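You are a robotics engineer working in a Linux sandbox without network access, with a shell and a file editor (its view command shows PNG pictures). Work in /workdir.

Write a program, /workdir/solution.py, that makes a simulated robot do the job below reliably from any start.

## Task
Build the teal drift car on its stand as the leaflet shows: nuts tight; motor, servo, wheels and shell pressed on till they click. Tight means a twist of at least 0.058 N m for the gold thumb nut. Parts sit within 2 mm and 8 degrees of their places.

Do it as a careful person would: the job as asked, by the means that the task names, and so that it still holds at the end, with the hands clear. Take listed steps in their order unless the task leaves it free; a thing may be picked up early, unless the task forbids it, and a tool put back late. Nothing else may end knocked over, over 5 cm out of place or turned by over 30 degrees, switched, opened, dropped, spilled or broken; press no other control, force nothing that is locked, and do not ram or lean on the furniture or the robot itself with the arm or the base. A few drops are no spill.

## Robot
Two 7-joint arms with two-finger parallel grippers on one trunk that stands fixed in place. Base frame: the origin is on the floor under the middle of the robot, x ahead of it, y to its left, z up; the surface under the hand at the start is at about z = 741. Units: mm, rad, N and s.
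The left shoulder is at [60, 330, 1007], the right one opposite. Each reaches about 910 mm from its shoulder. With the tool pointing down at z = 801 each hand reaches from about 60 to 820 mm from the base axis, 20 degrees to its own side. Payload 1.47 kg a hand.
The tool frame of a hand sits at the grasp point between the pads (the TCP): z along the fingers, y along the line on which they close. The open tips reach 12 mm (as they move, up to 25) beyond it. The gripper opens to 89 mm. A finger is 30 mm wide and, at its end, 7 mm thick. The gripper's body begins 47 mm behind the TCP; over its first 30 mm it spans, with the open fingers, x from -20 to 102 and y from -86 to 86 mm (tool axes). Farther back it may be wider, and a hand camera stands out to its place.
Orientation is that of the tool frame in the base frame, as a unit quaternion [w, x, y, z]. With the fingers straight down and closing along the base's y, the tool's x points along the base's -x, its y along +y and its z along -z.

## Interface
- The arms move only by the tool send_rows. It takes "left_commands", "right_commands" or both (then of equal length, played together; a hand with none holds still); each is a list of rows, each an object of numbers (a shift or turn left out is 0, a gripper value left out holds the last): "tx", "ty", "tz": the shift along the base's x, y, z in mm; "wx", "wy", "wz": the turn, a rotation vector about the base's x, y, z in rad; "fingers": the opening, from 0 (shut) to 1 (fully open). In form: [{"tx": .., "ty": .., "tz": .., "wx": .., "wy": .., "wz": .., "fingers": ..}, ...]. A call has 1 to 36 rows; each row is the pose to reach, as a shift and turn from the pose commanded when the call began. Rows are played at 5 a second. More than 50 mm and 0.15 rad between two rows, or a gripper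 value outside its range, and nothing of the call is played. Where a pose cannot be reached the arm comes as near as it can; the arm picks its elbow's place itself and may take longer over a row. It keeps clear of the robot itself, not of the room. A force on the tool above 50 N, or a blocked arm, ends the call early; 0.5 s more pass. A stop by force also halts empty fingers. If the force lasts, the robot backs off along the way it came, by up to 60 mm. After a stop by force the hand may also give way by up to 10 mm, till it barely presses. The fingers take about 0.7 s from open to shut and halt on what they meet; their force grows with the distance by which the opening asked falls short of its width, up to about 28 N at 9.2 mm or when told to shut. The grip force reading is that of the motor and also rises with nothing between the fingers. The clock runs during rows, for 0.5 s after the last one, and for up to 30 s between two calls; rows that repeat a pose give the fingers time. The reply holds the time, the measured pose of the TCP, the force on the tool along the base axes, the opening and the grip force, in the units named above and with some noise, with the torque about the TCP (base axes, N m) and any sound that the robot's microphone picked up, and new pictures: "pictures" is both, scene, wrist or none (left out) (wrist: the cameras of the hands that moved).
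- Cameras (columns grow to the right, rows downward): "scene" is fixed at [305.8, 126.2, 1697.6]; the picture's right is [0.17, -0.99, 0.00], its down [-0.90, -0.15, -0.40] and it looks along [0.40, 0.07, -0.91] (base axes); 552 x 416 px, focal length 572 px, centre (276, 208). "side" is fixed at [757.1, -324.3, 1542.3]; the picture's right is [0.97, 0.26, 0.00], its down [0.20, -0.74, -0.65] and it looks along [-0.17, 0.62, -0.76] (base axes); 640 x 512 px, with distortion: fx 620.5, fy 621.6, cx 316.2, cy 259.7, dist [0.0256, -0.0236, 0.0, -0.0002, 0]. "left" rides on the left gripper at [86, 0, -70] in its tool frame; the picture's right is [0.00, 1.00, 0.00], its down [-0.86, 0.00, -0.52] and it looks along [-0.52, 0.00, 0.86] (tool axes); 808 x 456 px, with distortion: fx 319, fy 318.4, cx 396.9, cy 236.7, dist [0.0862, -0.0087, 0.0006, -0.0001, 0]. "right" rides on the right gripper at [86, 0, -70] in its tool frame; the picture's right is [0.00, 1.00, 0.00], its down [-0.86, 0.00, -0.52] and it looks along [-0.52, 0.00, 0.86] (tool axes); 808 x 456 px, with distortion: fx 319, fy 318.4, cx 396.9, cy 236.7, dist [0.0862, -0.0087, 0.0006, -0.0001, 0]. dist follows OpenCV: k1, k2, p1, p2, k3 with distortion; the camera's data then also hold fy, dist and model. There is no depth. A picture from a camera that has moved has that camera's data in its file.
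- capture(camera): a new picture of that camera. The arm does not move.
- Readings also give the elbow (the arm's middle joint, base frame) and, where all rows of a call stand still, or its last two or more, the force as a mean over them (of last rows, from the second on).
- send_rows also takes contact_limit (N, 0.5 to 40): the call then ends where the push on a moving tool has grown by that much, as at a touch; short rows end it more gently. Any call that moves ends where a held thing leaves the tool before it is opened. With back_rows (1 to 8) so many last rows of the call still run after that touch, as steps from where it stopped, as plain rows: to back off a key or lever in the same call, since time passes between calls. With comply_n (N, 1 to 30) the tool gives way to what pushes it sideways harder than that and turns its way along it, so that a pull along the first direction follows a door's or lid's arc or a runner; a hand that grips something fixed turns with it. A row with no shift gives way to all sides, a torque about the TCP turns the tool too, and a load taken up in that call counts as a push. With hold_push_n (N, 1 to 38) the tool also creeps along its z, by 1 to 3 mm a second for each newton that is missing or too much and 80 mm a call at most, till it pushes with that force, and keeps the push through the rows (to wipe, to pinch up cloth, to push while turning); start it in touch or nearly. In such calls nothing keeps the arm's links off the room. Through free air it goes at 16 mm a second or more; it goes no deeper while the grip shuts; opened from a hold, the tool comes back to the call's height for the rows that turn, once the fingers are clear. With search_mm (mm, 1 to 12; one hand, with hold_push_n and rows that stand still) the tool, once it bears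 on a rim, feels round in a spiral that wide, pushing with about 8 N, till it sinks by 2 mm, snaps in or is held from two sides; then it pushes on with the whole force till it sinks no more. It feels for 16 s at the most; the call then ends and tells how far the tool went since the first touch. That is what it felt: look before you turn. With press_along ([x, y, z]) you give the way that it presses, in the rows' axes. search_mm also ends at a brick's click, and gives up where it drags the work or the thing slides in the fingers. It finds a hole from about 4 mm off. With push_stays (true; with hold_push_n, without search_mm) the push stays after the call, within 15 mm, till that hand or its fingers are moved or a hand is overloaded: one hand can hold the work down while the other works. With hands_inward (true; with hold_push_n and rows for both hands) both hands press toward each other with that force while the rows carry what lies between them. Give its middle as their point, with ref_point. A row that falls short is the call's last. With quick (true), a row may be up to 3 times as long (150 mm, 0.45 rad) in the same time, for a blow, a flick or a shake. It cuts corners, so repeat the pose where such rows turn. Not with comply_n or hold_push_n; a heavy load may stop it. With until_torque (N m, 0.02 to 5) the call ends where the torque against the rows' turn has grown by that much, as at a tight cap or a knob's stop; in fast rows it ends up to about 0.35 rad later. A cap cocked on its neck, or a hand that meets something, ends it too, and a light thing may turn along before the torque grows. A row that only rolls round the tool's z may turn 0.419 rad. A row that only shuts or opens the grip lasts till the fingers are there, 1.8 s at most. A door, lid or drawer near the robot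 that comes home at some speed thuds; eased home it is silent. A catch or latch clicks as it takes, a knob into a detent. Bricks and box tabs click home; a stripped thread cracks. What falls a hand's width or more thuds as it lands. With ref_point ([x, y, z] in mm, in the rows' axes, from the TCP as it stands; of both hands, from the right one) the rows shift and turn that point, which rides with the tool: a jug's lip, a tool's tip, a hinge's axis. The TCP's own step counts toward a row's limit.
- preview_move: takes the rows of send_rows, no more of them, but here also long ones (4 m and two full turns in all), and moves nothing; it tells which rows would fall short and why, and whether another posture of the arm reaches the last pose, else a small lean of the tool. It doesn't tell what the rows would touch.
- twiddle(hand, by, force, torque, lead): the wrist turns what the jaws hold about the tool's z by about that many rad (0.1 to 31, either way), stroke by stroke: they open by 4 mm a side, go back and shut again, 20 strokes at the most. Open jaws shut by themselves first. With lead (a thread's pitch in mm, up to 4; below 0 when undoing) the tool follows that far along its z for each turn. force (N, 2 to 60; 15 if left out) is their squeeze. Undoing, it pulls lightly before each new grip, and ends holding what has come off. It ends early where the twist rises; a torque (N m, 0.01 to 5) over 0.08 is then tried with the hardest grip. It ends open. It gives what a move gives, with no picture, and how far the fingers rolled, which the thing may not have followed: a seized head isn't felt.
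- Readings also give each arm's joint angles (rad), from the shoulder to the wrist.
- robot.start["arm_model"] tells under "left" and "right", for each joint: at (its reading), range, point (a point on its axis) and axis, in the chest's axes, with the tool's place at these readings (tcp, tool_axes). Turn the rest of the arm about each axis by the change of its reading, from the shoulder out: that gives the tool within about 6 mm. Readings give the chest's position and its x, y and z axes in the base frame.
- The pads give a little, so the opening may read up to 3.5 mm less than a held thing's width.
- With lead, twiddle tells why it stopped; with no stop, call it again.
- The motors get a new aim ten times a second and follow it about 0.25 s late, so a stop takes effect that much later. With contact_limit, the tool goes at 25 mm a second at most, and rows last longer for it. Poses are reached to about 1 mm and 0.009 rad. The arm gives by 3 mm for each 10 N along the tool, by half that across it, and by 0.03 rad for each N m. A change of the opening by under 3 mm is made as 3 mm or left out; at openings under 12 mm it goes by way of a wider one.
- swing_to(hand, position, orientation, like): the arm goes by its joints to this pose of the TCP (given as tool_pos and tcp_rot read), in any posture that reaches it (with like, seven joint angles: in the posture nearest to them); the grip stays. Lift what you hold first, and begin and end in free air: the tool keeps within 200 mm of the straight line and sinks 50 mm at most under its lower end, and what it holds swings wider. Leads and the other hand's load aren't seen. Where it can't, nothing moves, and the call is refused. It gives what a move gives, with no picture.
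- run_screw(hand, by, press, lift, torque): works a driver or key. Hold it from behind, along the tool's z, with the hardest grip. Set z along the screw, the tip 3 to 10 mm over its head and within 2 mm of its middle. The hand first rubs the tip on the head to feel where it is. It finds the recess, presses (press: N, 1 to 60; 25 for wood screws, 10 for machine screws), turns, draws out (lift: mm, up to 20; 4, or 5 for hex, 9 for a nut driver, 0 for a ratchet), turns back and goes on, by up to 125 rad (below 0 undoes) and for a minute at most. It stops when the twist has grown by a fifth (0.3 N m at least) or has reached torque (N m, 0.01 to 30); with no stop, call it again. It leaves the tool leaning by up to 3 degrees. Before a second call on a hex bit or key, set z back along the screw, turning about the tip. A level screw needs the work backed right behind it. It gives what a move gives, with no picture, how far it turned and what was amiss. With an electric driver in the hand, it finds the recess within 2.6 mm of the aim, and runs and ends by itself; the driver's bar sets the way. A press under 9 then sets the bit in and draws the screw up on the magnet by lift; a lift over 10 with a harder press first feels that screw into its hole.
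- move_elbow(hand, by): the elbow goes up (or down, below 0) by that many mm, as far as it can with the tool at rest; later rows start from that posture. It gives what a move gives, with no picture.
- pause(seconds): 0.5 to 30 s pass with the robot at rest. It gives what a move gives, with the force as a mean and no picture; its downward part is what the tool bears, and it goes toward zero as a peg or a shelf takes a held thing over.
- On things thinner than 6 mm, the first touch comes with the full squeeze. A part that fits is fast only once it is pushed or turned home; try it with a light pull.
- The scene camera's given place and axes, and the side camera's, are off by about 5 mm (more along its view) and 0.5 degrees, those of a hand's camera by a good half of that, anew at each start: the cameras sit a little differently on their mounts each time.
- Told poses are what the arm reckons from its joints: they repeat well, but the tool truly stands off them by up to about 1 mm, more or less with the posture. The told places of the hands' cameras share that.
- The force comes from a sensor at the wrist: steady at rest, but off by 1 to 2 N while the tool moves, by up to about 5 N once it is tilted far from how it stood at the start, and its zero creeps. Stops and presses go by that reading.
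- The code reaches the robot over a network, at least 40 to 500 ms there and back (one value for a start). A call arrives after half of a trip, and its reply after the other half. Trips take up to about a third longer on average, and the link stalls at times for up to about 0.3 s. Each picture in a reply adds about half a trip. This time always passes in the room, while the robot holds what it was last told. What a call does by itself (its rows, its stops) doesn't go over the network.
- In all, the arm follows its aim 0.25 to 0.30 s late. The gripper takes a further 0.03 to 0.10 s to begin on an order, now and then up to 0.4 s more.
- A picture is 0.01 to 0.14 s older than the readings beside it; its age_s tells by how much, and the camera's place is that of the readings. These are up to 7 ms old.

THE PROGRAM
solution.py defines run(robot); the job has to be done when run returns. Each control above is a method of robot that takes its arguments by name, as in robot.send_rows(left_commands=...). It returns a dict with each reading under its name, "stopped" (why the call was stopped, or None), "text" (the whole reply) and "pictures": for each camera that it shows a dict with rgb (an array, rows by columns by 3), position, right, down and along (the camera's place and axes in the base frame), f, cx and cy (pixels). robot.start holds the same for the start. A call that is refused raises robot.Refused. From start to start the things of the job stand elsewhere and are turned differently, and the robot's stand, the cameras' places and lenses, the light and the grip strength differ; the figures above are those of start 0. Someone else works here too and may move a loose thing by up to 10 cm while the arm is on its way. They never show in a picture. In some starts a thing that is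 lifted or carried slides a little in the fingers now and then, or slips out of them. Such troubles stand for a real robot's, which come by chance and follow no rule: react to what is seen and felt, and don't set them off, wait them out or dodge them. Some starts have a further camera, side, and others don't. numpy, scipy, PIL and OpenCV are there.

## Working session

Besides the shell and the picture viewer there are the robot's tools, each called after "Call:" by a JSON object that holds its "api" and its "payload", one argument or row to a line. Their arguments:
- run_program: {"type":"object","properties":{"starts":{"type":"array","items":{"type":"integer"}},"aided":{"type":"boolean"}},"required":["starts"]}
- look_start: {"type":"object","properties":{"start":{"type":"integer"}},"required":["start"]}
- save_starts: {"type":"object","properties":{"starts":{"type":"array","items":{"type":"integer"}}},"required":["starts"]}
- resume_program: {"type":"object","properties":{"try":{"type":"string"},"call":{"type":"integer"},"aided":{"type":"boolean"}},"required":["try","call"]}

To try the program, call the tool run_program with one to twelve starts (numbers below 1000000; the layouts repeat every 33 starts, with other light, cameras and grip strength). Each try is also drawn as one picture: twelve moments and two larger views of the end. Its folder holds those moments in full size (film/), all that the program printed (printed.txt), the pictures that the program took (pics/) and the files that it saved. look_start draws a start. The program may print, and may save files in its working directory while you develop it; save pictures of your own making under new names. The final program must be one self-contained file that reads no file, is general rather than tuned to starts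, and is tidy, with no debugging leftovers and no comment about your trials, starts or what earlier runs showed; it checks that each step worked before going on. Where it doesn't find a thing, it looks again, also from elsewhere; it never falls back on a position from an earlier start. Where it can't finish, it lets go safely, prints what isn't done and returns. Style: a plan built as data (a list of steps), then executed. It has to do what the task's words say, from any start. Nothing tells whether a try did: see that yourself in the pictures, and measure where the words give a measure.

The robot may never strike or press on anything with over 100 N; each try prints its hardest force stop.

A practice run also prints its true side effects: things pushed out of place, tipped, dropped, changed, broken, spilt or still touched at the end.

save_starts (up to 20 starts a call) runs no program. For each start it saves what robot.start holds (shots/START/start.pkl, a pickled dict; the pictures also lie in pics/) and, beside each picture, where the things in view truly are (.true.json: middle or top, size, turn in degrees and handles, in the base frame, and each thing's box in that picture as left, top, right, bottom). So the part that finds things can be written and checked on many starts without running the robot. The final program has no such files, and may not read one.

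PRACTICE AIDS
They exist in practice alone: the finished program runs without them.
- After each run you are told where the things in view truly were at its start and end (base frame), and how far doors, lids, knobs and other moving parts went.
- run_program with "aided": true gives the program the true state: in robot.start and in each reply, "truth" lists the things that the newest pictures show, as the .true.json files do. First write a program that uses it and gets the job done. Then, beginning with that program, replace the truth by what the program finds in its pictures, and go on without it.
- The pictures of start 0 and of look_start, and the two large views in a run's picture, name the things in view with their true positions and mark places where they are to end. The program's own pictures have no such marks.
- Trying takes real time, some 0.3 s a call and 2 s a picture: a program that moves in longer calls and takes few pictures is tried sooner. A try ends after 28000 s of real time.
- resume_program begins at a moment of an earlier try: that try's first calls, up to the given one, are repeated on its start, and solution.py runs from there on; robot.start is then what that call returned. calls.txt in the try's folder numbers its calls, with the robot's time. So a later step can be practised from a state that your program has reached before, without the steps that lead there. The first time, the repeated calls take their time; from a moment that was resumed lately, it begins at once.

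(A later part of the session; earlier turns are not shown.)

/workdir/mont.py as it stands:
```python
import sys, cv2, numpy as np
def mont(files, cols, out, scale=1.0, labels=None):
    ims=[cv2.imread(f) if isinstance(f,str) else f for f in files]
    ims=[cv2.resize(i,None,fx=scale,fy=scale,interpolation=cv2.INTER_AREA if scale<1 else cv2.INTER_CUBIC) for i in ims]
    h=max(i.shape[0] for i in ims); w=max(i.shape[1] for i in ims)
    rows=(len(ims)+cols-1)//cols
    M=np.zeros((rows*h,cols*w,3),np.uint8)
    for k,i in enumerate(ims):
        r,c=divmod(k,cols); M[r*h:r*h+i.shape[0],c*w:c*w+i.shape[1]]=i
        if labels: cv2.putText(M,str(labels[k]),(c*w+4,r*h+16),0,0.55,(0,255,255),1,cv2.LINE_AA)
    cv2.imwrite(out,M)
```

View /workdir/v/m.png

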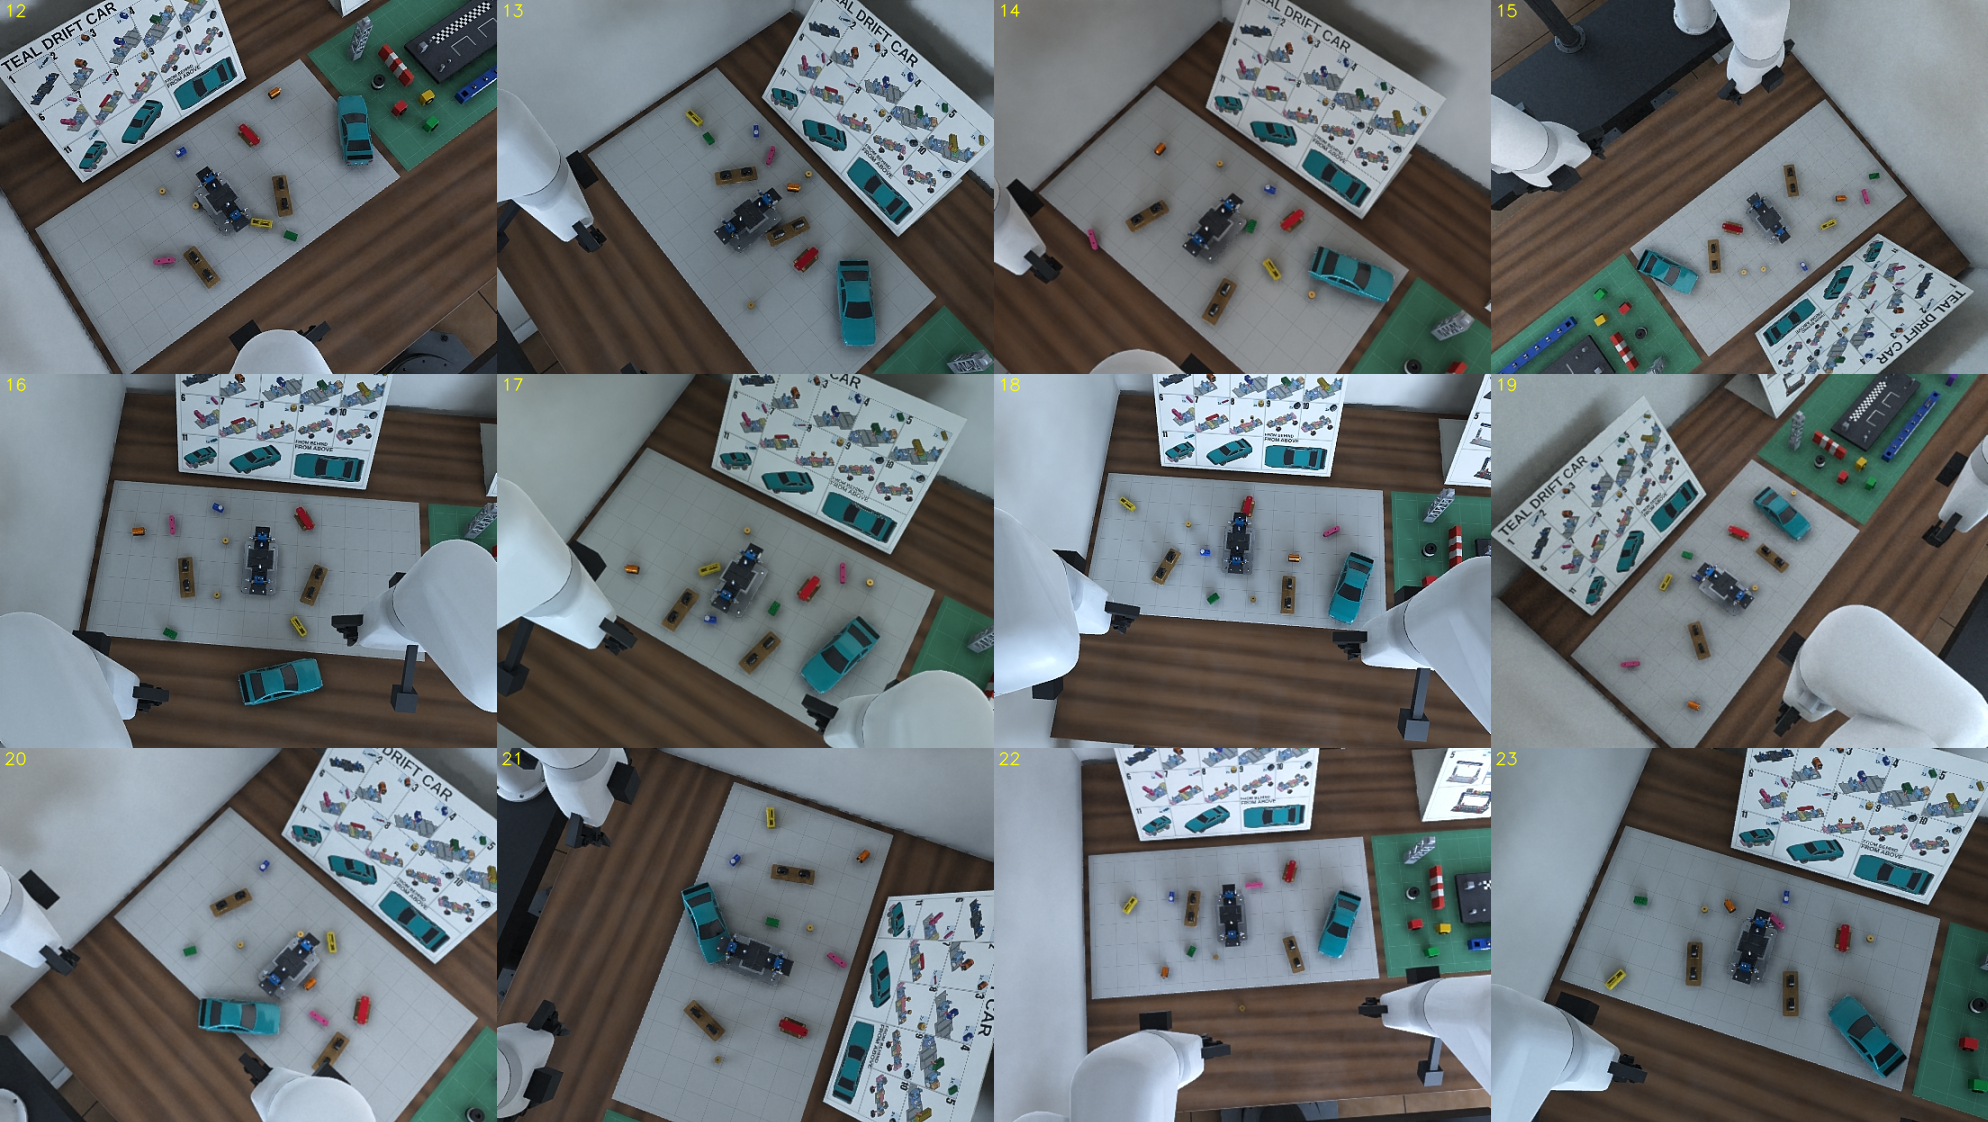

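View /workdir/v/m2.png

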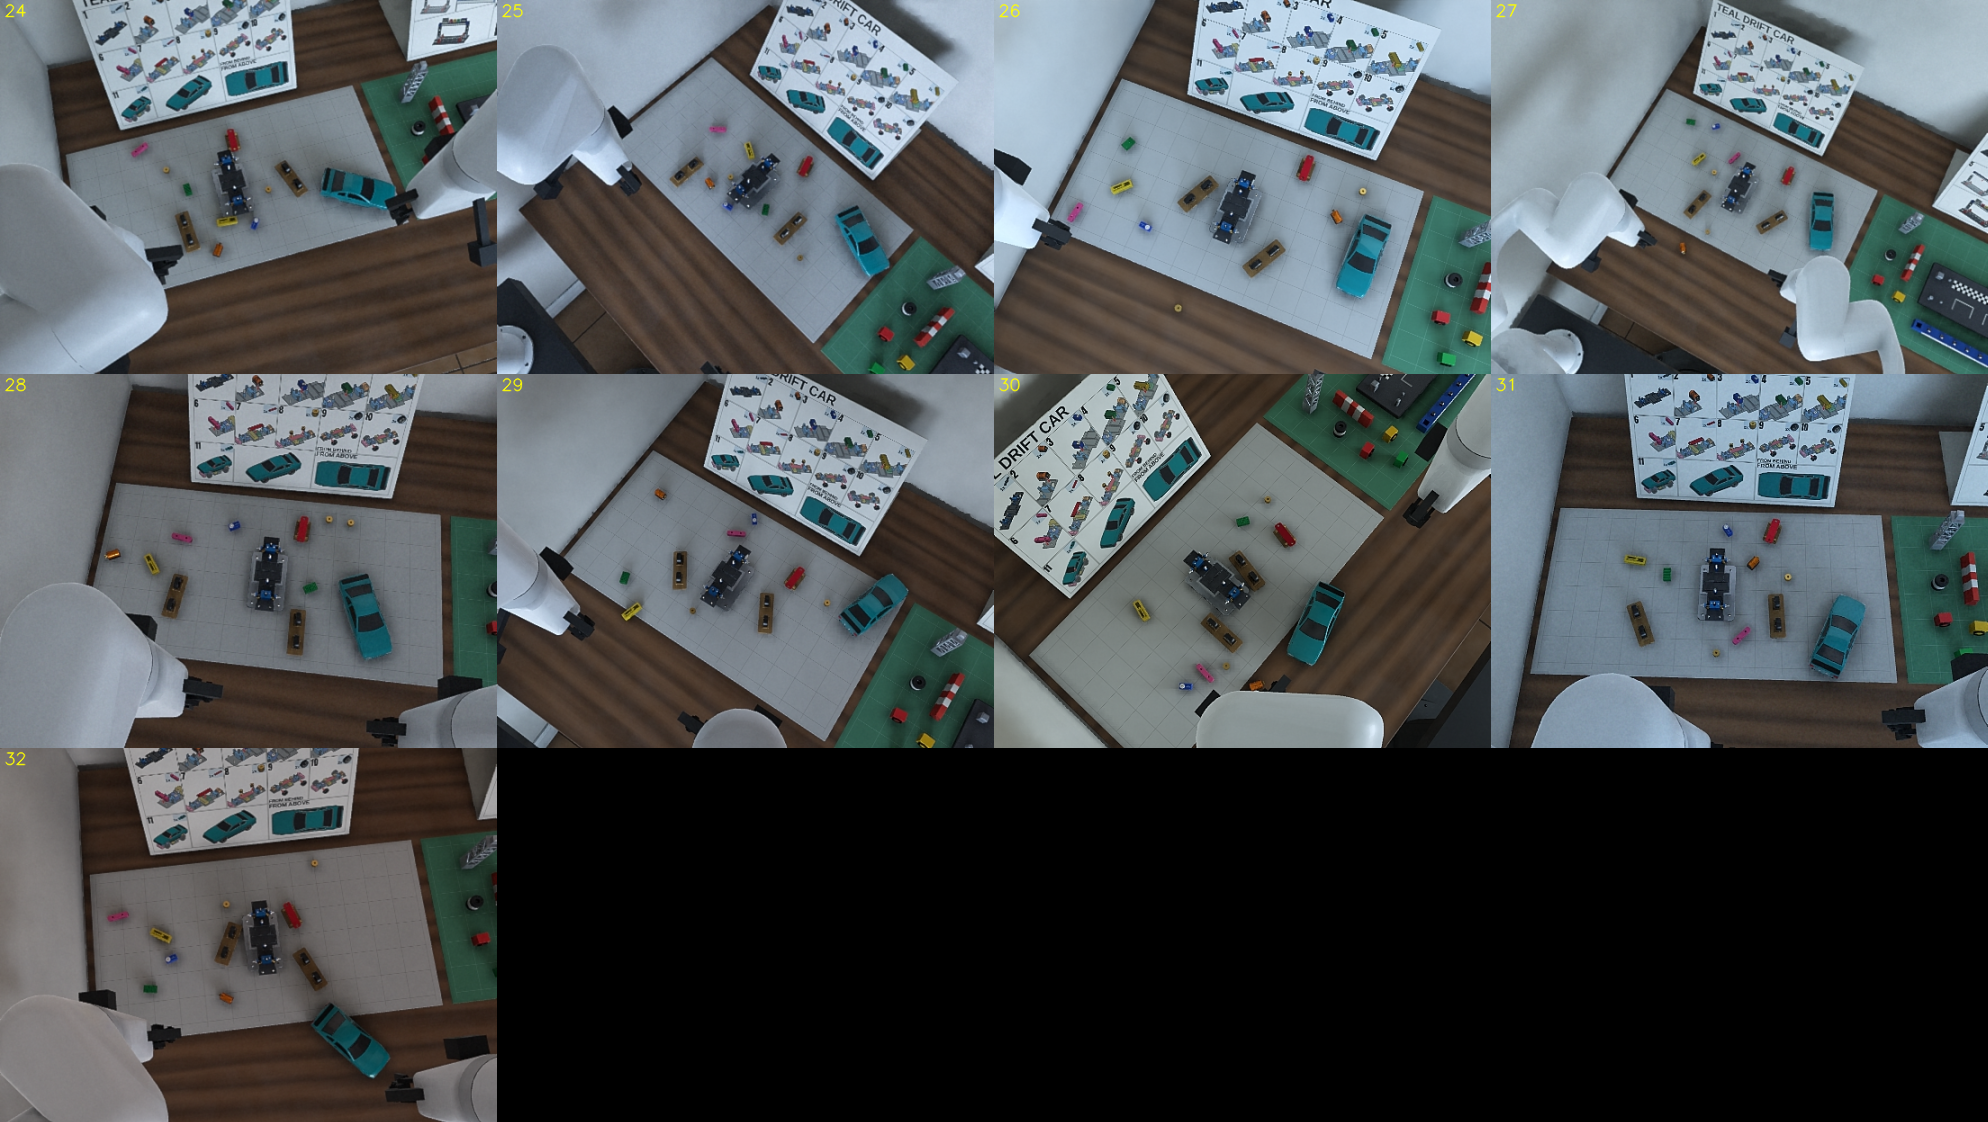

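```bash
cd /workdir; python3 - <<'E'
import pickle,numpy as np
s=pickle.load(open('shots/0/start.pkl','rb'))
p=s['pictures']['scene']
def ray(p,u,v): return p['along']+p['right']*(u-p['cx'])/p['f']+p['down']*(v-p['cy'])/p['f']
for u,v in [(190,124),(405,152),(122,128),(474,182),(62,305)]:
    d=ray(p,u,v); print(u,v,p['position']+d*(742-p['position'][2])/d[2])
E
cat > solution.py <<'E'
import numpy as np, pickle, cv2
from scipy.spatial.transform import Rotation as Rot
DOWN=np.array([[-1,0,0],[0,1,0],[0,0,-1.]])
def q2R(q): return Rot.from_quat([q[1],q[2],q[3],q[0]]).as_matrix()
def rz(a): return Rot.from_euler('z',a,degrees=True).as_matrix()
def ry(a): return Rot.from_euler('y',a,degrees=True).as_matrix()
def rx(a): return Rot.from_euler('x',a,degrees=True).as_matrix()
class B:
    def __init__(s,robot): s.r=robot; s.last=robot.start; s.n=0
    def pose(s,h): return np.array(s.last[h+'_tool_pos'],float), q2R(s.last[h+'_tcp_rot'])
    def go(s,h,p,R,f=None,**kw):
        p0,R0=s.pose(h); d=np.array(p,float)-p0; w=Rot.from_matrix(R@R0.T).as_rotvec()
        n=int(max(1,np.ceil(np.linalg.norm(d)/45),np.ceil(np.linalg.norm(w)/0.14)))
        rows=[]
        for k in list(range(1,n+1))+[n]:
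            r=dict(zip(['tx','ty','tz','wx','wy','wz'],[float(x) for x in np.r_[d,w]*k/n]))
            if f is not None: r['fingers']=f
            rows.append(r)
        s.last=s.r.send_rows(**{h+'_commands':rows},**kw)
        p1,R1=s.pose(h)
        print('go',h,np.round(p),'err',np.round(p1-p,1),round(np.linalg.norm(Rot.from_matrix(R@R1.T).as_rotvec()),3),s.last['stopped'],s.last[h+'_joint angles'])
        return s.last
    def shot(s,h):
        r=s.r.capture(camera=h); s.n+=1
        pickle.dump(r,open(f'shot{s.n:02d}.pkl','wb'))
        return r
CAM=np.array([86,0,-70.])
def run(robot):
    b=B(robot)
    r=b.go('right',[400,-200,1050],DOWN)
    print(r['text']); print(r.keys())
    # leaflet
    R=ry(-25)@DOWN
    for c in [(760,200,1010),(800,290,930),(800,200,930),(800,110,930),(860,290,1020),(860,200,1020),(860,110,1020)]:
        b.go('left',np.array(c)-R@CAM-[30,0,0],R,1.0); r=b.shot('left')
    print(r['text'])
    b.go('left',[650,175,1000],DOWN)
    for p,yaw in [((656,175,880),0),((620,175,850),0),((690,175,850),0),((656,175,850),90),((656,175,850),-90)]:
        b.go('left',p,rz(yaw)@DOWN,1.0); b.shot('left')
E
```

```text
190 124 [872.15628411 391.81541489 742.        ]
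405 152 [879.06791351 -27.5658943  742.        ]
122 128 [841.31926468 520.47220694 742.        ]
474 182 [ 836.30331341 -159.37222778  742.        ]
62 305 [484.70149334 525.2672834  742.        ]
```

```bash
cd /workdir; sed -i 's/-\[30,0,0\]/-[50,0,0]/' solution.py
```

```text
(no output)
```

Call:
{"api": "run_program", "payload": {
  "starts": [0],
  "aided": true
}}

```text
start 0: the program ran to its end; ended at 36 s after 26 calls; force stops 0; side effects: none; picture: runs/003_start0/film.png
truly, at the start (base frame, mm): green speed controller middle [696.0, 243.0, 747.0], turned 74.0 degrees; yellow battery middle [754.0, 169.0, 747.0], turned -38.0 degrees; pink foam bumper middle [814.0, 257.0, 747.0], turned 127.0 degrees; red top deck middle [730.0, 80.0, 754.0], turned -54.0 degrees; orange kit motor middle [662.0, 352.0, 750.0], turned -43.0 degrees; blue steering servo middle [581.0, 421.0, 749.0], turned 67.0 degrees; gold thumb nut middle [692.0, 302.0, 748.0], turned 158.0 degrees; gold thumb nut middle [501.0, -35.0, 748.0], turned 90.0 degrees; white-spoked kit wheel middle [534.0, 281.0, 758.0], turned 11.0 degrees; white-spoked kit wheel middle [577.0, 289.0, 758.0], turned 11.0 degrees; white-spoked kit wheel middle [632.0, -10.0, 758.0], turned -179.0 degrees; white-spoked kit wheel middle [676.0, -10.0, 758.0], turned -179.0 degrees; teal body shell middle [566.0, 89.0, 764.0], turned -121.0 degrees; wheel rack middle [653.0, -10.0, 746.0], turned -89.0 degrees; wheel rack middle [555.0, 285.0, 746.0], turned -79.0 degrees; kit chassis middle [656.0, 175.0, 810.0], turned -90.0 degrees
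truly, at the end (base frame, mm): green speed controller middle [696.0, 243.0, 747.0], turned 74.0 degrees; yellow battery middle [754.0, 169.0, 747.0], turned -38.0 degrees; pink foam bumper middle [814.0, 257.0, 747.0], turned 127.0 degrees; red top deck middle [730.0, 80.0, 754.0], turned -54.0 degrees; orange kit motor middle [662.0, 352.0, 750.0], turned -43.0 degrees; blue steering servo middle [581.0, 421.0, 749.0], turned 67.0 degrees; gold thumb nut middle [692.0, 302.0, 748.0], turned 158.0 degrees; gold thumb nut middle [501.0, -35.0, 748.0], turned 90.0 degrees; white-spoked kit wheel middle [534.0, 281.0, 758.0], turned 11.0 degrees; white-spoked kit wheel middle [577.0, 289.0, 758.0], turned 11.0 degrees; white-spoked kit wheel middle [632.0, -10.0, 758.0], turned -179.0 degrees; white-spoked kit wheel middle [676.0, -10.0, 758.0], turned -179.0 degrees; teal body shell middle [566.0, 89.0, 764.0], turned -121.0 degrees; kit chassis middle [656.0, 175.0, 810.0], turned -90.0 degrees; deck rest middle [730.0, 80.0, 747.0], turned -54.0 degrees; wheel rack middle [555.0, 285.0, 746.0], turned -79.0 degrees
t_torque: [0.01, -0.02, 0.0]
left_gripper_width: 88.7
left_grip_force: 0.0
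left_joint angles: [-1.923, -1.07, 1.025, 1.854, 0.906, 1.878, 2.253]
left_elbow: [186.0, 116.0, 1171.1]
right_tool_pos: [399.4, -200.3, 1050.1]
right_tcp_rot: [0.0, 0.0, 1.0, 0.0]
right_wrist_force: [0.0, -0.1, 0.1]
right_ft_torque: [0.02, 0.01, 0.0]
right_gripper_width: 88.7
right_grip_force: 0.0
right_joint angles: [0.372, -0.393, -0.005, 2.189, -0.002, 1.346, -2.773]
right_elbow: [1.0, -353.2, 1298.0]
right joints allow a turn about the tool's z of: [6.283, -0.349]
chest position: [0.0, 0.0, 1007.0]
chest axes: [[1.0, -0.0001, 0.0], [0.0001, 1.0, 0.0], [0.0, 0.0, 1.0]]
dict_keys(['stopped', 'text', 'time_s', 'left_tool_pos', 'left_tcp_rot', 'left_wrist_force', 'left_ft_torque', 'left_gripper_width', 'left_grip_force', 'left_joint angles', 'left_elbow', 'right_tool_pos', 'right_tcp_rot', 'right_wrist_force', 'right_ft_torque', 'right_gripper_width', 'right_grip_force', 'right_joint angles', 'right_elbow', "right joints allow a turn about the tool's z of", 'chest position', 'chest axes', 'truth', 'pictures'])
go left [818. 200. 983.] err [-0.3 -0.2  0.4] 0.002 None [-2.421, -1.3, 1.499, 0.916, 1.491, 1.365, 2.92]
go left [858. 290. 903.] err [ 0.1  0.8 -0.6] 0.002 None [-2.651, -1.408, 1.6, 0.785, 1.566, 1.246, 2.827]
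go left [858. 200. 903.] err [ 0.3 -0.2  0.3] 0.003 None [-2.639, -1.426, 1.581, 0.595, 1.522, 1.25, 3.04]
go left [858. 110. 903.] err [-0.5 77.5  0.3] 0.002 None [-2.642, -1.428, 1.578, 0.56, 1.517, 1.25, 3.074]
go left [918. 290. 993.] err [-57.3 -92.3 -82.6] 0.015 None [-2.653, -1.417, 1.585, 0.571, 1.525, 1.248, 3.042]
go left [918. 200. 993.] err [-57.   -3.  -81.3] 0.015 None [-2.662, -1.415, 1.583, 0.553, 1.524, 1.25, 3.053]
go left [918. 110. 993.] err [-57.   85.6 -78.6] 0.015 None [-2.676, -1.414, 1.581, 0.529, 1.52, 1.255, 3.065]
taken
go left [ 650  175 1000] err [-0.5  0.2 -0.3] 0.002 None [-2.14, -1.192, 1.384, 1.213, 1.267, 1.866, 2.848]
go left [656 175 880] err [ 0.2 -0.5 -0.7] 0.004 None [-2.061, -1.346, 1.504, 1.41, 1.358, 1.672, 2.789]
go left [620 175 850] err [-0.5  1.   0.9] 0.008 None [-1.918, -1.396, 1.496, 1.628, 1.393, 1.634, 2.733]
go left [690 175 850] err [-0.1  0.2 -0.5] 0.0 None [-2.185, -1.389, 1.56, 1.25, 1.401, 1.637, 2.841]
go left [656 175 850] err [29.8 -0.6 -0.4] 1.34 None [-2.178, -1.513, 1.395, 1.272, 1.567, 1.754, 3.058]
go left [656 175 850] err [-0.5 -0.5 -0.4] 0.003 None [-2.061, -1.529, 1.382, 1.447, 1.55, 1.761, 1.201]
```

```bash
cd /workdir; ls runs/003_start0 runs/003_start0/*/; head -30 runs/003_start0/calls.txt
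```

```text
runs/003_start0:
calls.txt
film
film.png
pics
printed.txt
shot01.pkl
shot02.pkl
shot03.pkl
shot04.pkl
shot05.pkl
shot06.pkl
shot07.pkl
shot08.pkl
shot09.pkl
shot10.pkl
shot11.pkl
shot12.pkl
solution.py

runs/003_start0/film/:
00_0s.png
01_5s.png
02_5s.png
03_11s.png
04_17s.png
05_17s.png
06_22s.png
07_22s.png
08_29s.png
09_35s.png
10_35s.png
11_36s.png

runs/003_start0/pics/:
000_left.json
000_left.png
000_right.json
000_right.png
000_scene.json
000_scene.png
000_side.json
000_side.png
004_left.json
004_left.png
006_left.json
006_left.png
009_left.json
009_left.png
011_left.json
011_left.png
013_left.json
013_left.png
016_left.json
016_left.png
018_left.json
018_left.png
022_left.json
022_left.png
024_left.json
024_left.png
027_left.json
027_left.png
029_left.json
029_left.png
032_left.json
032_left.png
1 2.2 s send_rows
2 5.2 s send_rows
3 5.7 s capture
4 8.4 s send_rows
5 8.9 s capture
6 10.9 s send_rows
7 11.3 s capture
8 12.9 s send_rows
9 13.3 s capture
10 14.8 s send_rows
11 15.2 s capture
12 17.3 s send_rows
13 17.7 s capture
14 19.2 s send_rows
15 19.7 s capture
16 22.4 s send_rows
17 24.2 s send_rows
18 24.7 s capture
19 26.4 s send_rows
20 26.8 s capture
21 28.5 s send_rows
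22 28.9 s capture
23 30.7 s send_rows
24 31.1 s capture
25 35.1 s send_rows
26 35.5 s capture
```

View /workdir/runs/003_start0/film.png

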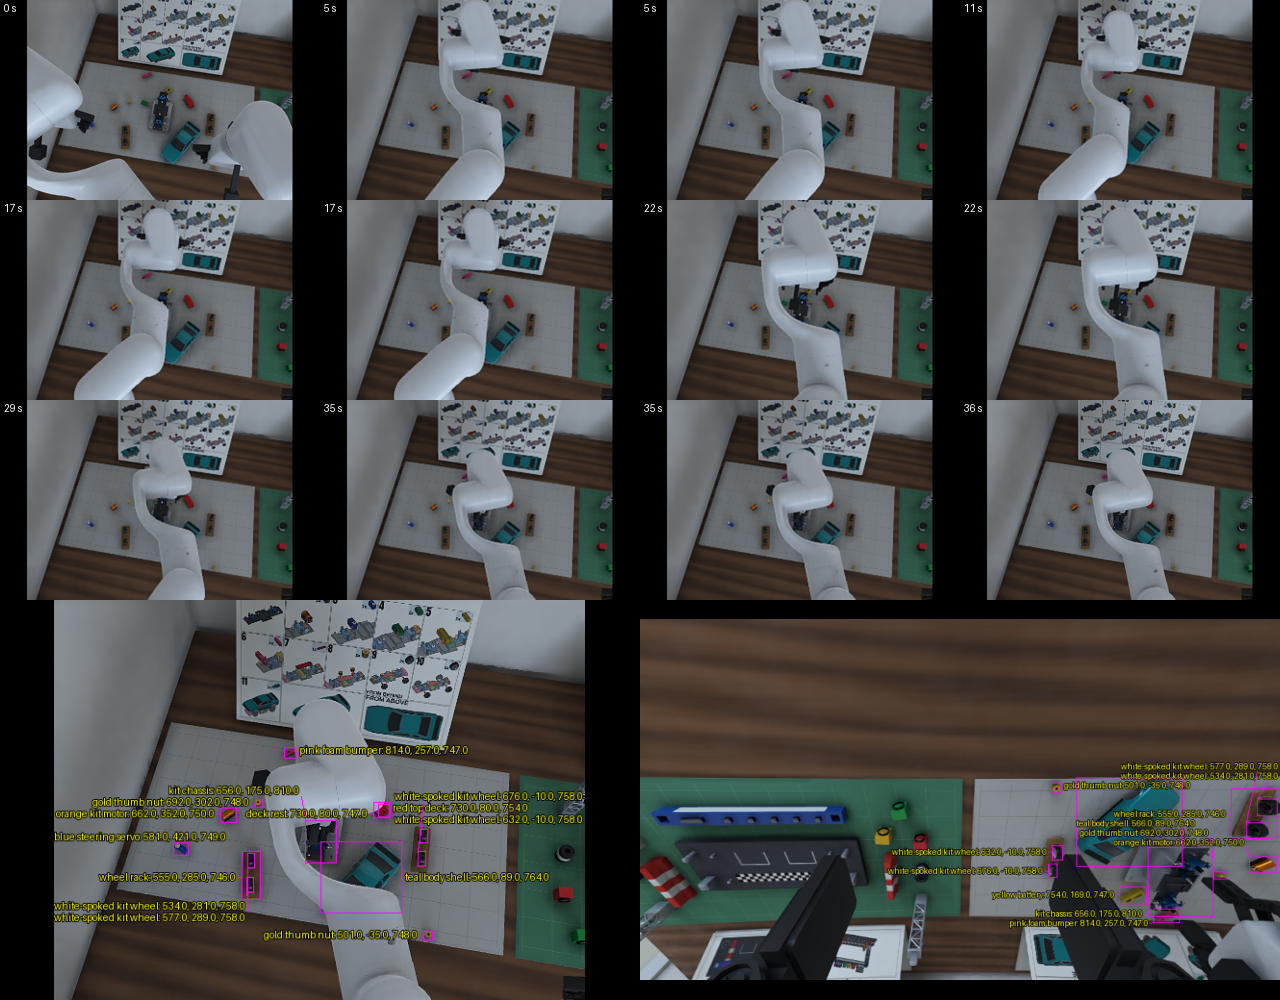

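```bash
cd /workdir; python3 -c "
from mont import *
P='runs/003_start0/pics/'
ims=[cv2.rotate(cv2.imread(P+f'{k:03d}_left.png'),cv2.ROTATE_180) for k in (4,6,9,13)]
mont(ims,2,'v/m.png',1.2)
ims=[cv2.imread(P+f'{k:03d}_left.png') for k in (22,24,27,32)]
mont(ims,2,'v/m2.png',1.2)
"
```

```text
(no output)
```

View /workdir/v/m.png

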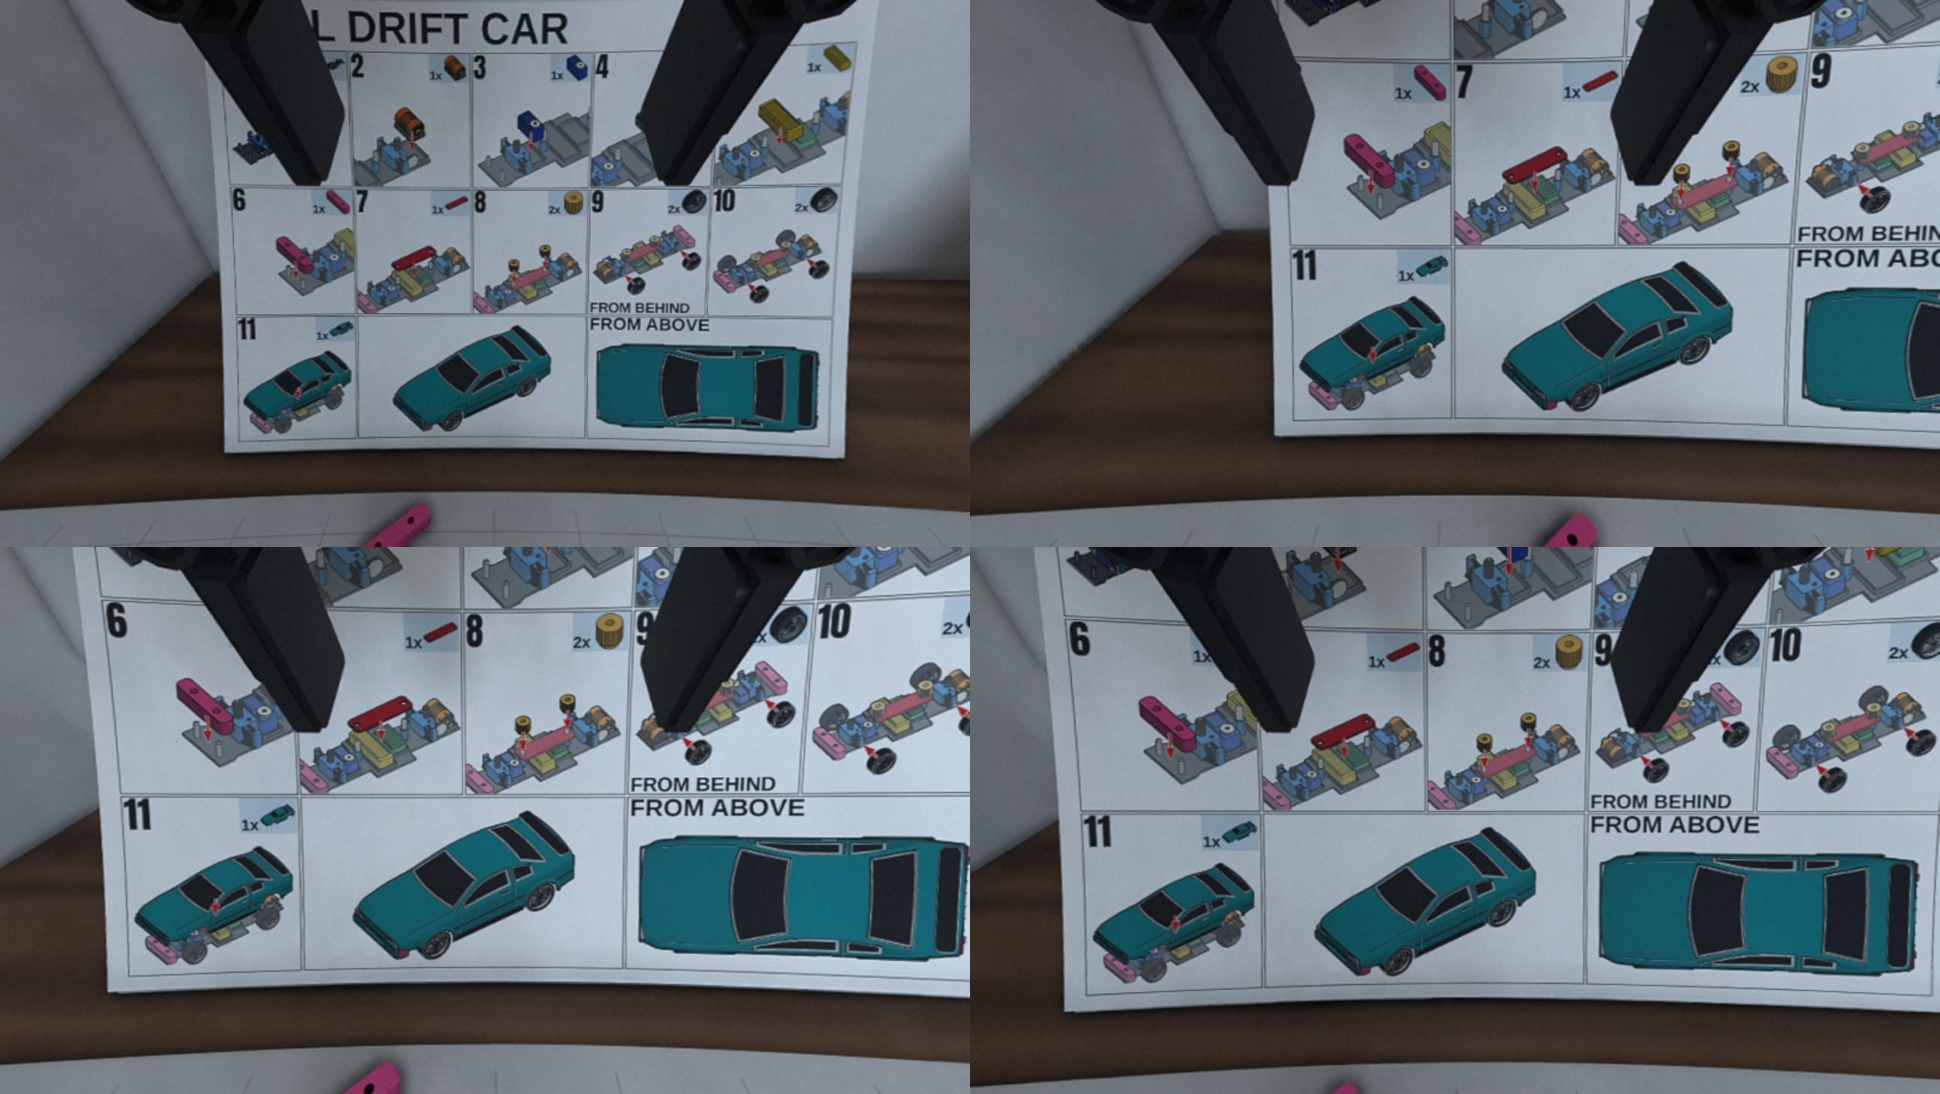

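View /workdir/v/m2.png

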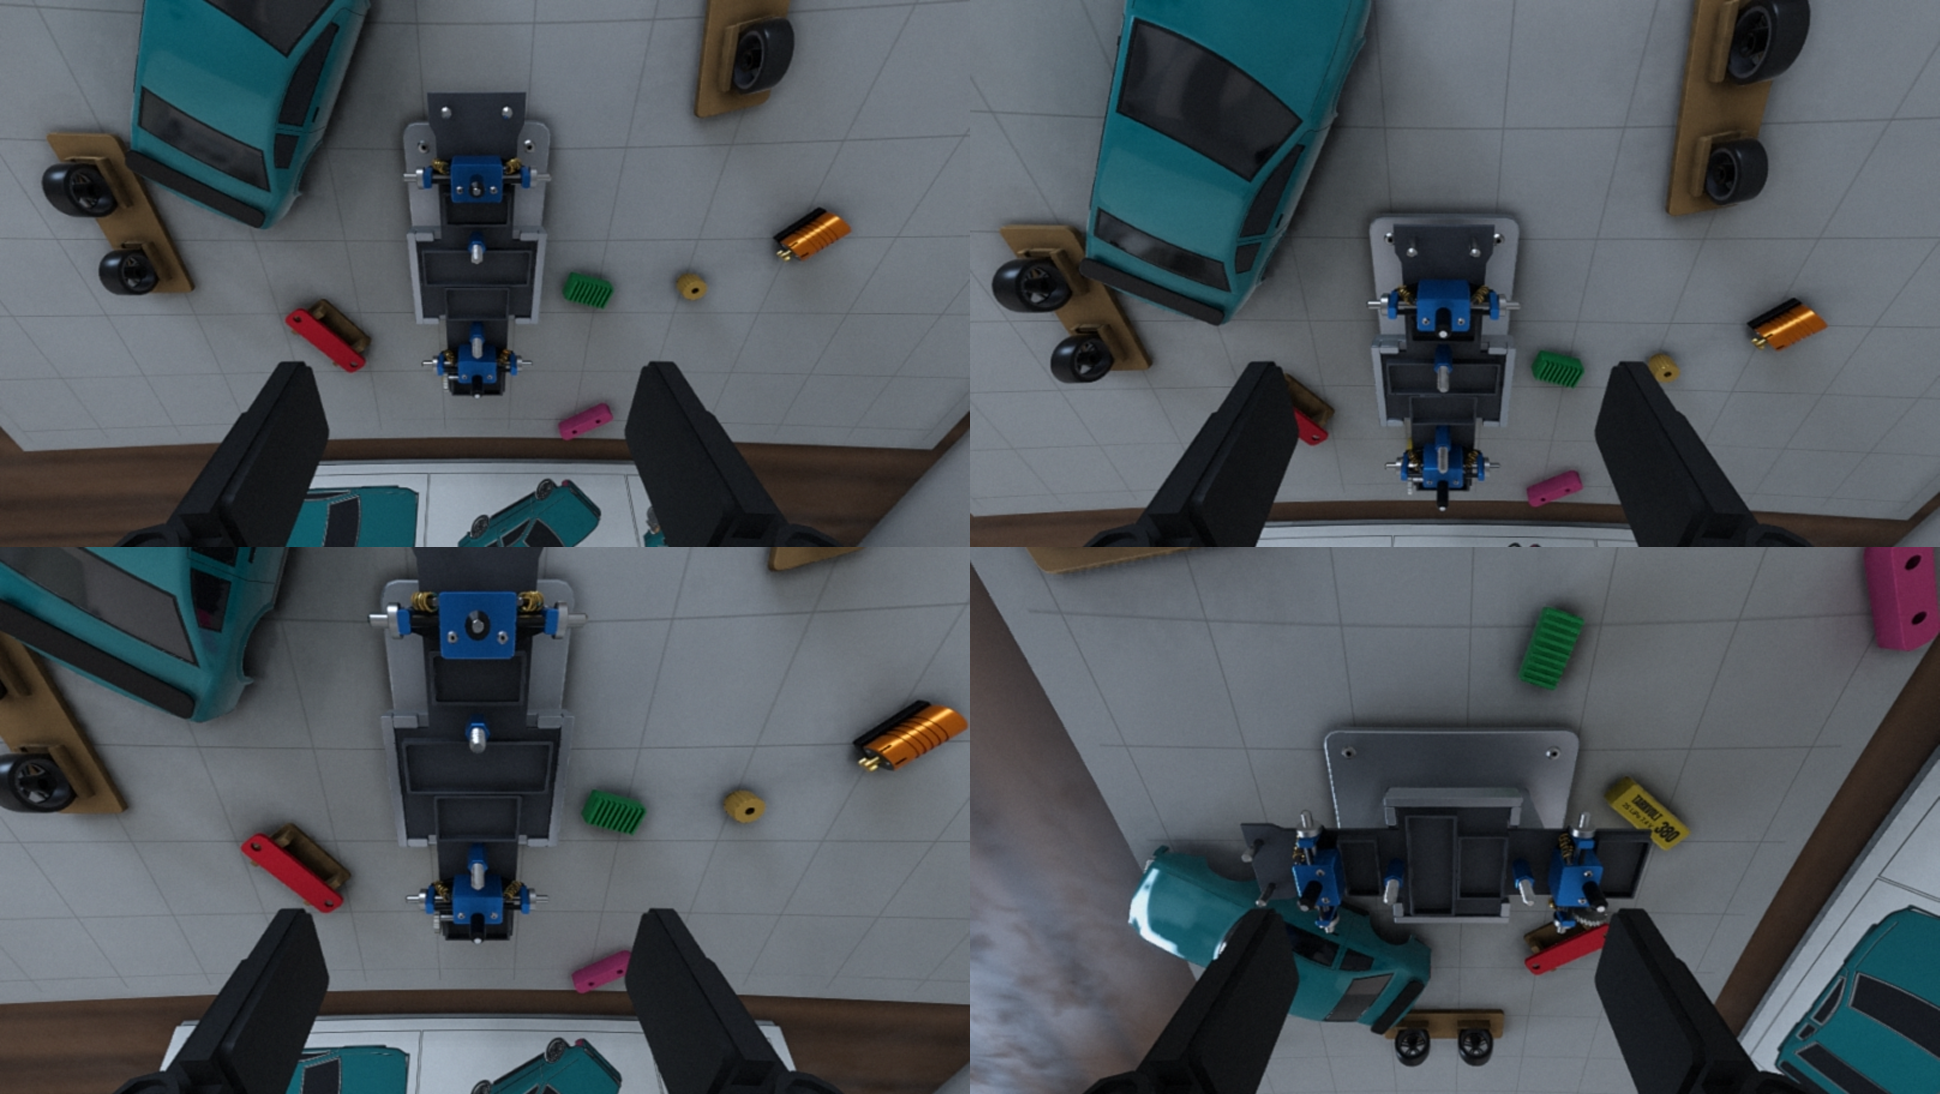

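```bash
cd /workdir; python3 - <<'E'
import pickle,numpy as np,cv2
from scipy.spatial.transform import Rotation as Rot
from mont import *
np.set_printoptions(precision=3,suppress=True,linewidth=200)
ims=[]
for s in range(33):
    st=pickle.load(open(f'shots/{s}/start.pkl','rb'))
    for h in ('left','right'):
        p=st['pictures'][h]; q=st[h+'_tcp_rot']; R=Rot.from_quat(q[1:]+q[:1]).as_matrix()
        if s<14: print(s,h,R.T@(p['position']-st[h+'_tool_pos']),R.T@p['along'],R.T@p['right'],p['f'],p.get('fy'),p['cx'],p['cy'],p.get('dist'),p['rgb'].shape,st[h+'_gripper_width'],st[h+'_joint angles'])
        if s<8: ims.append(p['rgb'][:,:,::-1])
mont(ims,4,'v/m.png',0.6)
E
```

```text
0 left [ 86.1     0.028 -69.9  ] [-0.517  0.002  0.856] [ 0.001  1.    -0.002] 319.0 318.4 396.9 236.7 [ 0.086 -0.009  0.001 -0.     0.   ] (456, 808, 3) 88.7 [-1.923, -1.07, 1.025, 1.854, 0.906, 1.878, 2.253]
0 right [ 86.8   0.6 -70.2] [-0.516  0.001  0.856] [ 0.     1.    -0.001] 319.0 318.4 396.9 236.7 [ 0.086 -0.009  0.001 -0.     0.   ] (456, 808, 3) 88.7 [0.508, 0.115, 0.169, 1.705, -0.019, 1.323, -2.459]
1 left [ 86.4  -0.1 -69.6] [-0.517 -0.     0.856] [0.001 1.    0.   ] 319.0 318.4 396.9 236.7 [ 0.086 -0.009  0.001 -0.     0.   ] (456, 808, 3) 88.8 [0.22, -0.443, 0.033, 2.166, 0.016, 1.419, -2.894]
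1 right [ 85.899   0.472 -70.3  ] [-0.517 -0.     0.856] [-0.001  1.    -0.001] 319.0 318.4 396.9 236.7 [ 0.086 -0.009  0.001 -0.     0.   ] (456, 808, 3) 88.8 [0.949, -0.358, -0.29, 2.059, -0.101, 1.428, -2.45]
2 left [ 86.4  -0.1 -69.7] [-0.518 -0.001  0.856] [-0.001  1.     0.001] 319.0 318.4 396.9 236.7 [ 0.086 -0.009  0.001 -0.     0.   ] (456, 808, 3) 88.8 [-0.679, -0.38, 0.347, 2.206, 0.131, 1.297, 2.752]
2 right [ 85.4  -0.1 -69.9] [-0.518 -0.002  0.856] [-0.001  1.     0.002] 319.0 318.4 396.9 236.7 [ 0.086 -0.009  0.001 -0.     0.   ] (456, 808, 3) 88.8 [0.675, -0.195, 0.009, 1.948, 0.002, 1.388, -2.457]
3 left [ 86.1     0.172 -69.3  ] [-0.517 -0.001  0.856] [-0.001  1.     0.   ] 319.0 318.4 396.9 236.7 [ 0.086 -0.009  0.001 -0.     0.   ] (456, 808, 3) 88.7 [0.286, -0.288, -0.096, 2.128, -0.028, 1.3, -2.939]
3 right [ 87.201  -0.326 -70.3  ] [-0.518 -0.     0.856] [-0.001  1.     0.   ] 319.0 318.4 396.9 236.7 [ 0.086 -0.009  0.001 -0.     0.   ] (456, 808, 3) 88.7 [0.459, -0.08, 0.073, 1.915, 0.005, 1.306, -2.613]
4 left [ 86.3   0.2 -69.8] [-0.518  0.001  0.856] [-0.002  1.    -0.002] 319.0 318.4 396.9 236.7 [ 0.086 -0.009  0.001 -0.     0.   ] (456, 808, 3) 88.8 [0.339, -0.37, -0.014, 2.189, -0.005, 1.321, -2.815]
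4 right [ 86.4  -0.7 -70.2] [-0.517  0.001  0.856] [-0.     1.    -0.002] 319.0 318.4 396.9 236.7 [ 0.086 -0.009  0.001 -0.     0.   ] (456, 808, 3) 88.8 [0.922, -0.314, -0.255, 1.929, -0.079, 1.518, -2.457]
5 left [ 86.3  -0.1 -69.9] [-0.518  0.001  0.856] [ 0.001  1.    -0.001] 319.0 318.4 396.9 236.7 [ 0.086 -0.009  0.001 -0.     0.   ] (456, 808, 3) 88.8 [-0.41, -0.283, 0.262, 2.126, 0.075, 1.292, 2.962]
5 right [ 85.699   0.471 -70.3  ] [-0.518  0.001  0.855] [-0.     1.    -0.001] 319.0 318.4 396.9 236.7 [ 0.086 -0.009  0.001 -0.     0.   ] (456, 808, 3) 88.8 [-0.002, 0.264, 0.649, 1.278, -0.159, 1.651, -2.525]
6 left [ 85.962   0.328 -69.672] [-0.517  0.001  0.856] [0.002 1.    0.   ] 319.0 318.4 396.9 236.7 [ 0.086 -0.009  0.001 -0.     0.   ] (456, 808, 3) 88.8 [0.323, -0.398, -0.016, 2.19, -0.007, 1.349, -2.834]
6 right [ 86.401  -0.627 -70.2  ] [-0.518  0.001  0.856] [ 0.001  1.    -0.001] 319.0 318.4 396.9 236.7 [ 0.086 -0.009  0.001 -0.     0.   ] (456, 808, 3) 88.8 [0.48, -0.052, 0.073, 1.906, 0.003, 1.286, -2.592]
7 left [ 86.1   0.1 -69.6] [-0.516 -0.001  0.857] [-0.001  1.     0.001] 319.0 318.4 396.9 236.7 [ 0.086 -0.009  0.001 -0.     0.   ] (456, 808, 3) 88.9 [-1.094, -0.679, 0.721, 2.115, 0.426, 1.571, 2.646]
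7 right [ 85.399   0.331 -70.001] [-0.516 -0.001  0.856] [-0.002  1.     0.   ] 319.0 318.4 396.9 236.7 [ 0.086 -0.009  0.001 -0.     0.   ] (456, 808, 3) 88.9 [0.918, -0.283, -0.241, 1.925, -0.068, 1.492, -2.449]
8 left [ 86.24   -0.1   -69.928] [-0.519 -0.     0.855] [-0.001  1.    -0.   ] 319.0 318.4 396.9 236.7 [ 0.086 -0.009  0.001 -0.     0.   ] (456, 808, 3) 88.7 [0.295, -0.382, 0.014, 2.231, 0.005, 1.295, -2.836]
8 right [ 86.9   0.2 -70.2] [-0.519 -0.001  0.855] [-0.001  1.     0.   ] 319.0 318.4 396.9 236.7 [ 0.086 -0.009  0.001 -0.     0.   ] (456, 808, 3) 88.7 [1.045, -0.408, -0.368, 1.983, -0.145, 1.543, -2.433]
9 left [ 86.2  -0.1 -69.7] [-0.518  0.001  0.856] [ 0.     1.    -0.001] 319.0 318.4 396.9 236.7 [ 0.086 -0.009  0.001 -0.     0.   ] (456, 808, 3) 88.8 [0.363, -0.333, -0.017, 1.984, -0.007, 1.491, -2.794]
9 right [ 86.601  -0.427 -70.1  ] [-0.517 -0.     0.856] [0. 1. 0.] 319.0 318.4 396.9 236.7 [ 0.086 -0.009  0.001 -0.     0.   ] (456, 808, 3) 88.8 [1.463, -0.367, -0.866, 2.011, -0.281, 1.382, -2.459]
10 left [ 86.201  -0.228 -69.9  ] [-0.517 -0.002  0.856] [-0.002  1.     0.001] 319.0 318.4 396.9 236.7 [ 0.086 -0.009  0.001 -0.     0.   ] (456, 808, 3) 88.8 [0.14, -0.51, 0.051, 2.192, 0.024, 1.457, -2.958]
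10 right [ 86.7  -0.6 -70.1] [-0.516 -0.002  0.857] [0.    1.    0.002] 319.0 318.4 396.9 236.7 [ 0.086 -0.009  0.001 -0.     0.   ] (456, 808, 3) 88.8 [0.946, -0.337, -0.279, 1.988, -0.091, 1.48, -2.452]
11 left [ 86.3   0.  -69.5] [-0.517  0.001  0.856] [0.001 1.    0.   ] 319.0 318.4 396.9 236.7 [ 0.086 -0.009  0.001 -0.     0.   ] (456, 808, 3) 89.0 [0.298, -0.396, -0.01, 1.991, -0.003, 1.546, -2.854]
11 right [ 87.201  -0.226 -70.1  ] [-0.517 -0.     0.856] [-0.  1.  0.] 319.0 318.4 396.9 236.7 [ 0.086 -0.009  0.001 -0.     0.   ] (456, 808, 3) 89.0 [0.827, -0.3, -0.173, 1.995, -0.051, 1.442, -2.473]
12 left [ 86.6   0.2 -69.7] [-0.518  0.001  0.856] [ 0.001  1.    -0.001] 319.0 318.4 396.9 236.7 [ 0.086 -0.009  0.001 -0.     0.   ] (456, 808, 3) 88.7 [0.906, -0.595, -0.693, 2.112, -0.367, 1.513, -2.817]
12 right [ 85.8  -0.2 -70.1] [-0.518 -0.     0.856] [-0.  1.  0.] 319.0 318.4 396.9 236.7 [ 0.086 -0.009  0.001 -0.     0.   ] (456, 808, 3) 88.7 [0.78, -0.262, -0.119, 1.941, -0.031, 1.461, -2.471]
13 left [ 86.3   0.2 -69.7] [-0.516  0.001  0.857] [ 0.001  1.    -0.001] 319.0 318.4 396.9 236.7 [ 0.086 -0.009  0.001 -0.     0.   ] (456, 808, 3) 88.9 [0.328, -0.374, -0.007, 2.203, -0.003, 1.312, -2.82]
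13 right [ 85.84    0.06  -69.829] [-0.517  0.002  0.856] [ 0.001  1.    -0.002] 319.0 318.4 396.9 236.7 [ 0.086 -0.009  0.001 -0.     0.   ] (456, 808, 3) 88.9 [0.976, -0.311, -0.298, 1.841, -0.091, 1.599, -2.452]
```

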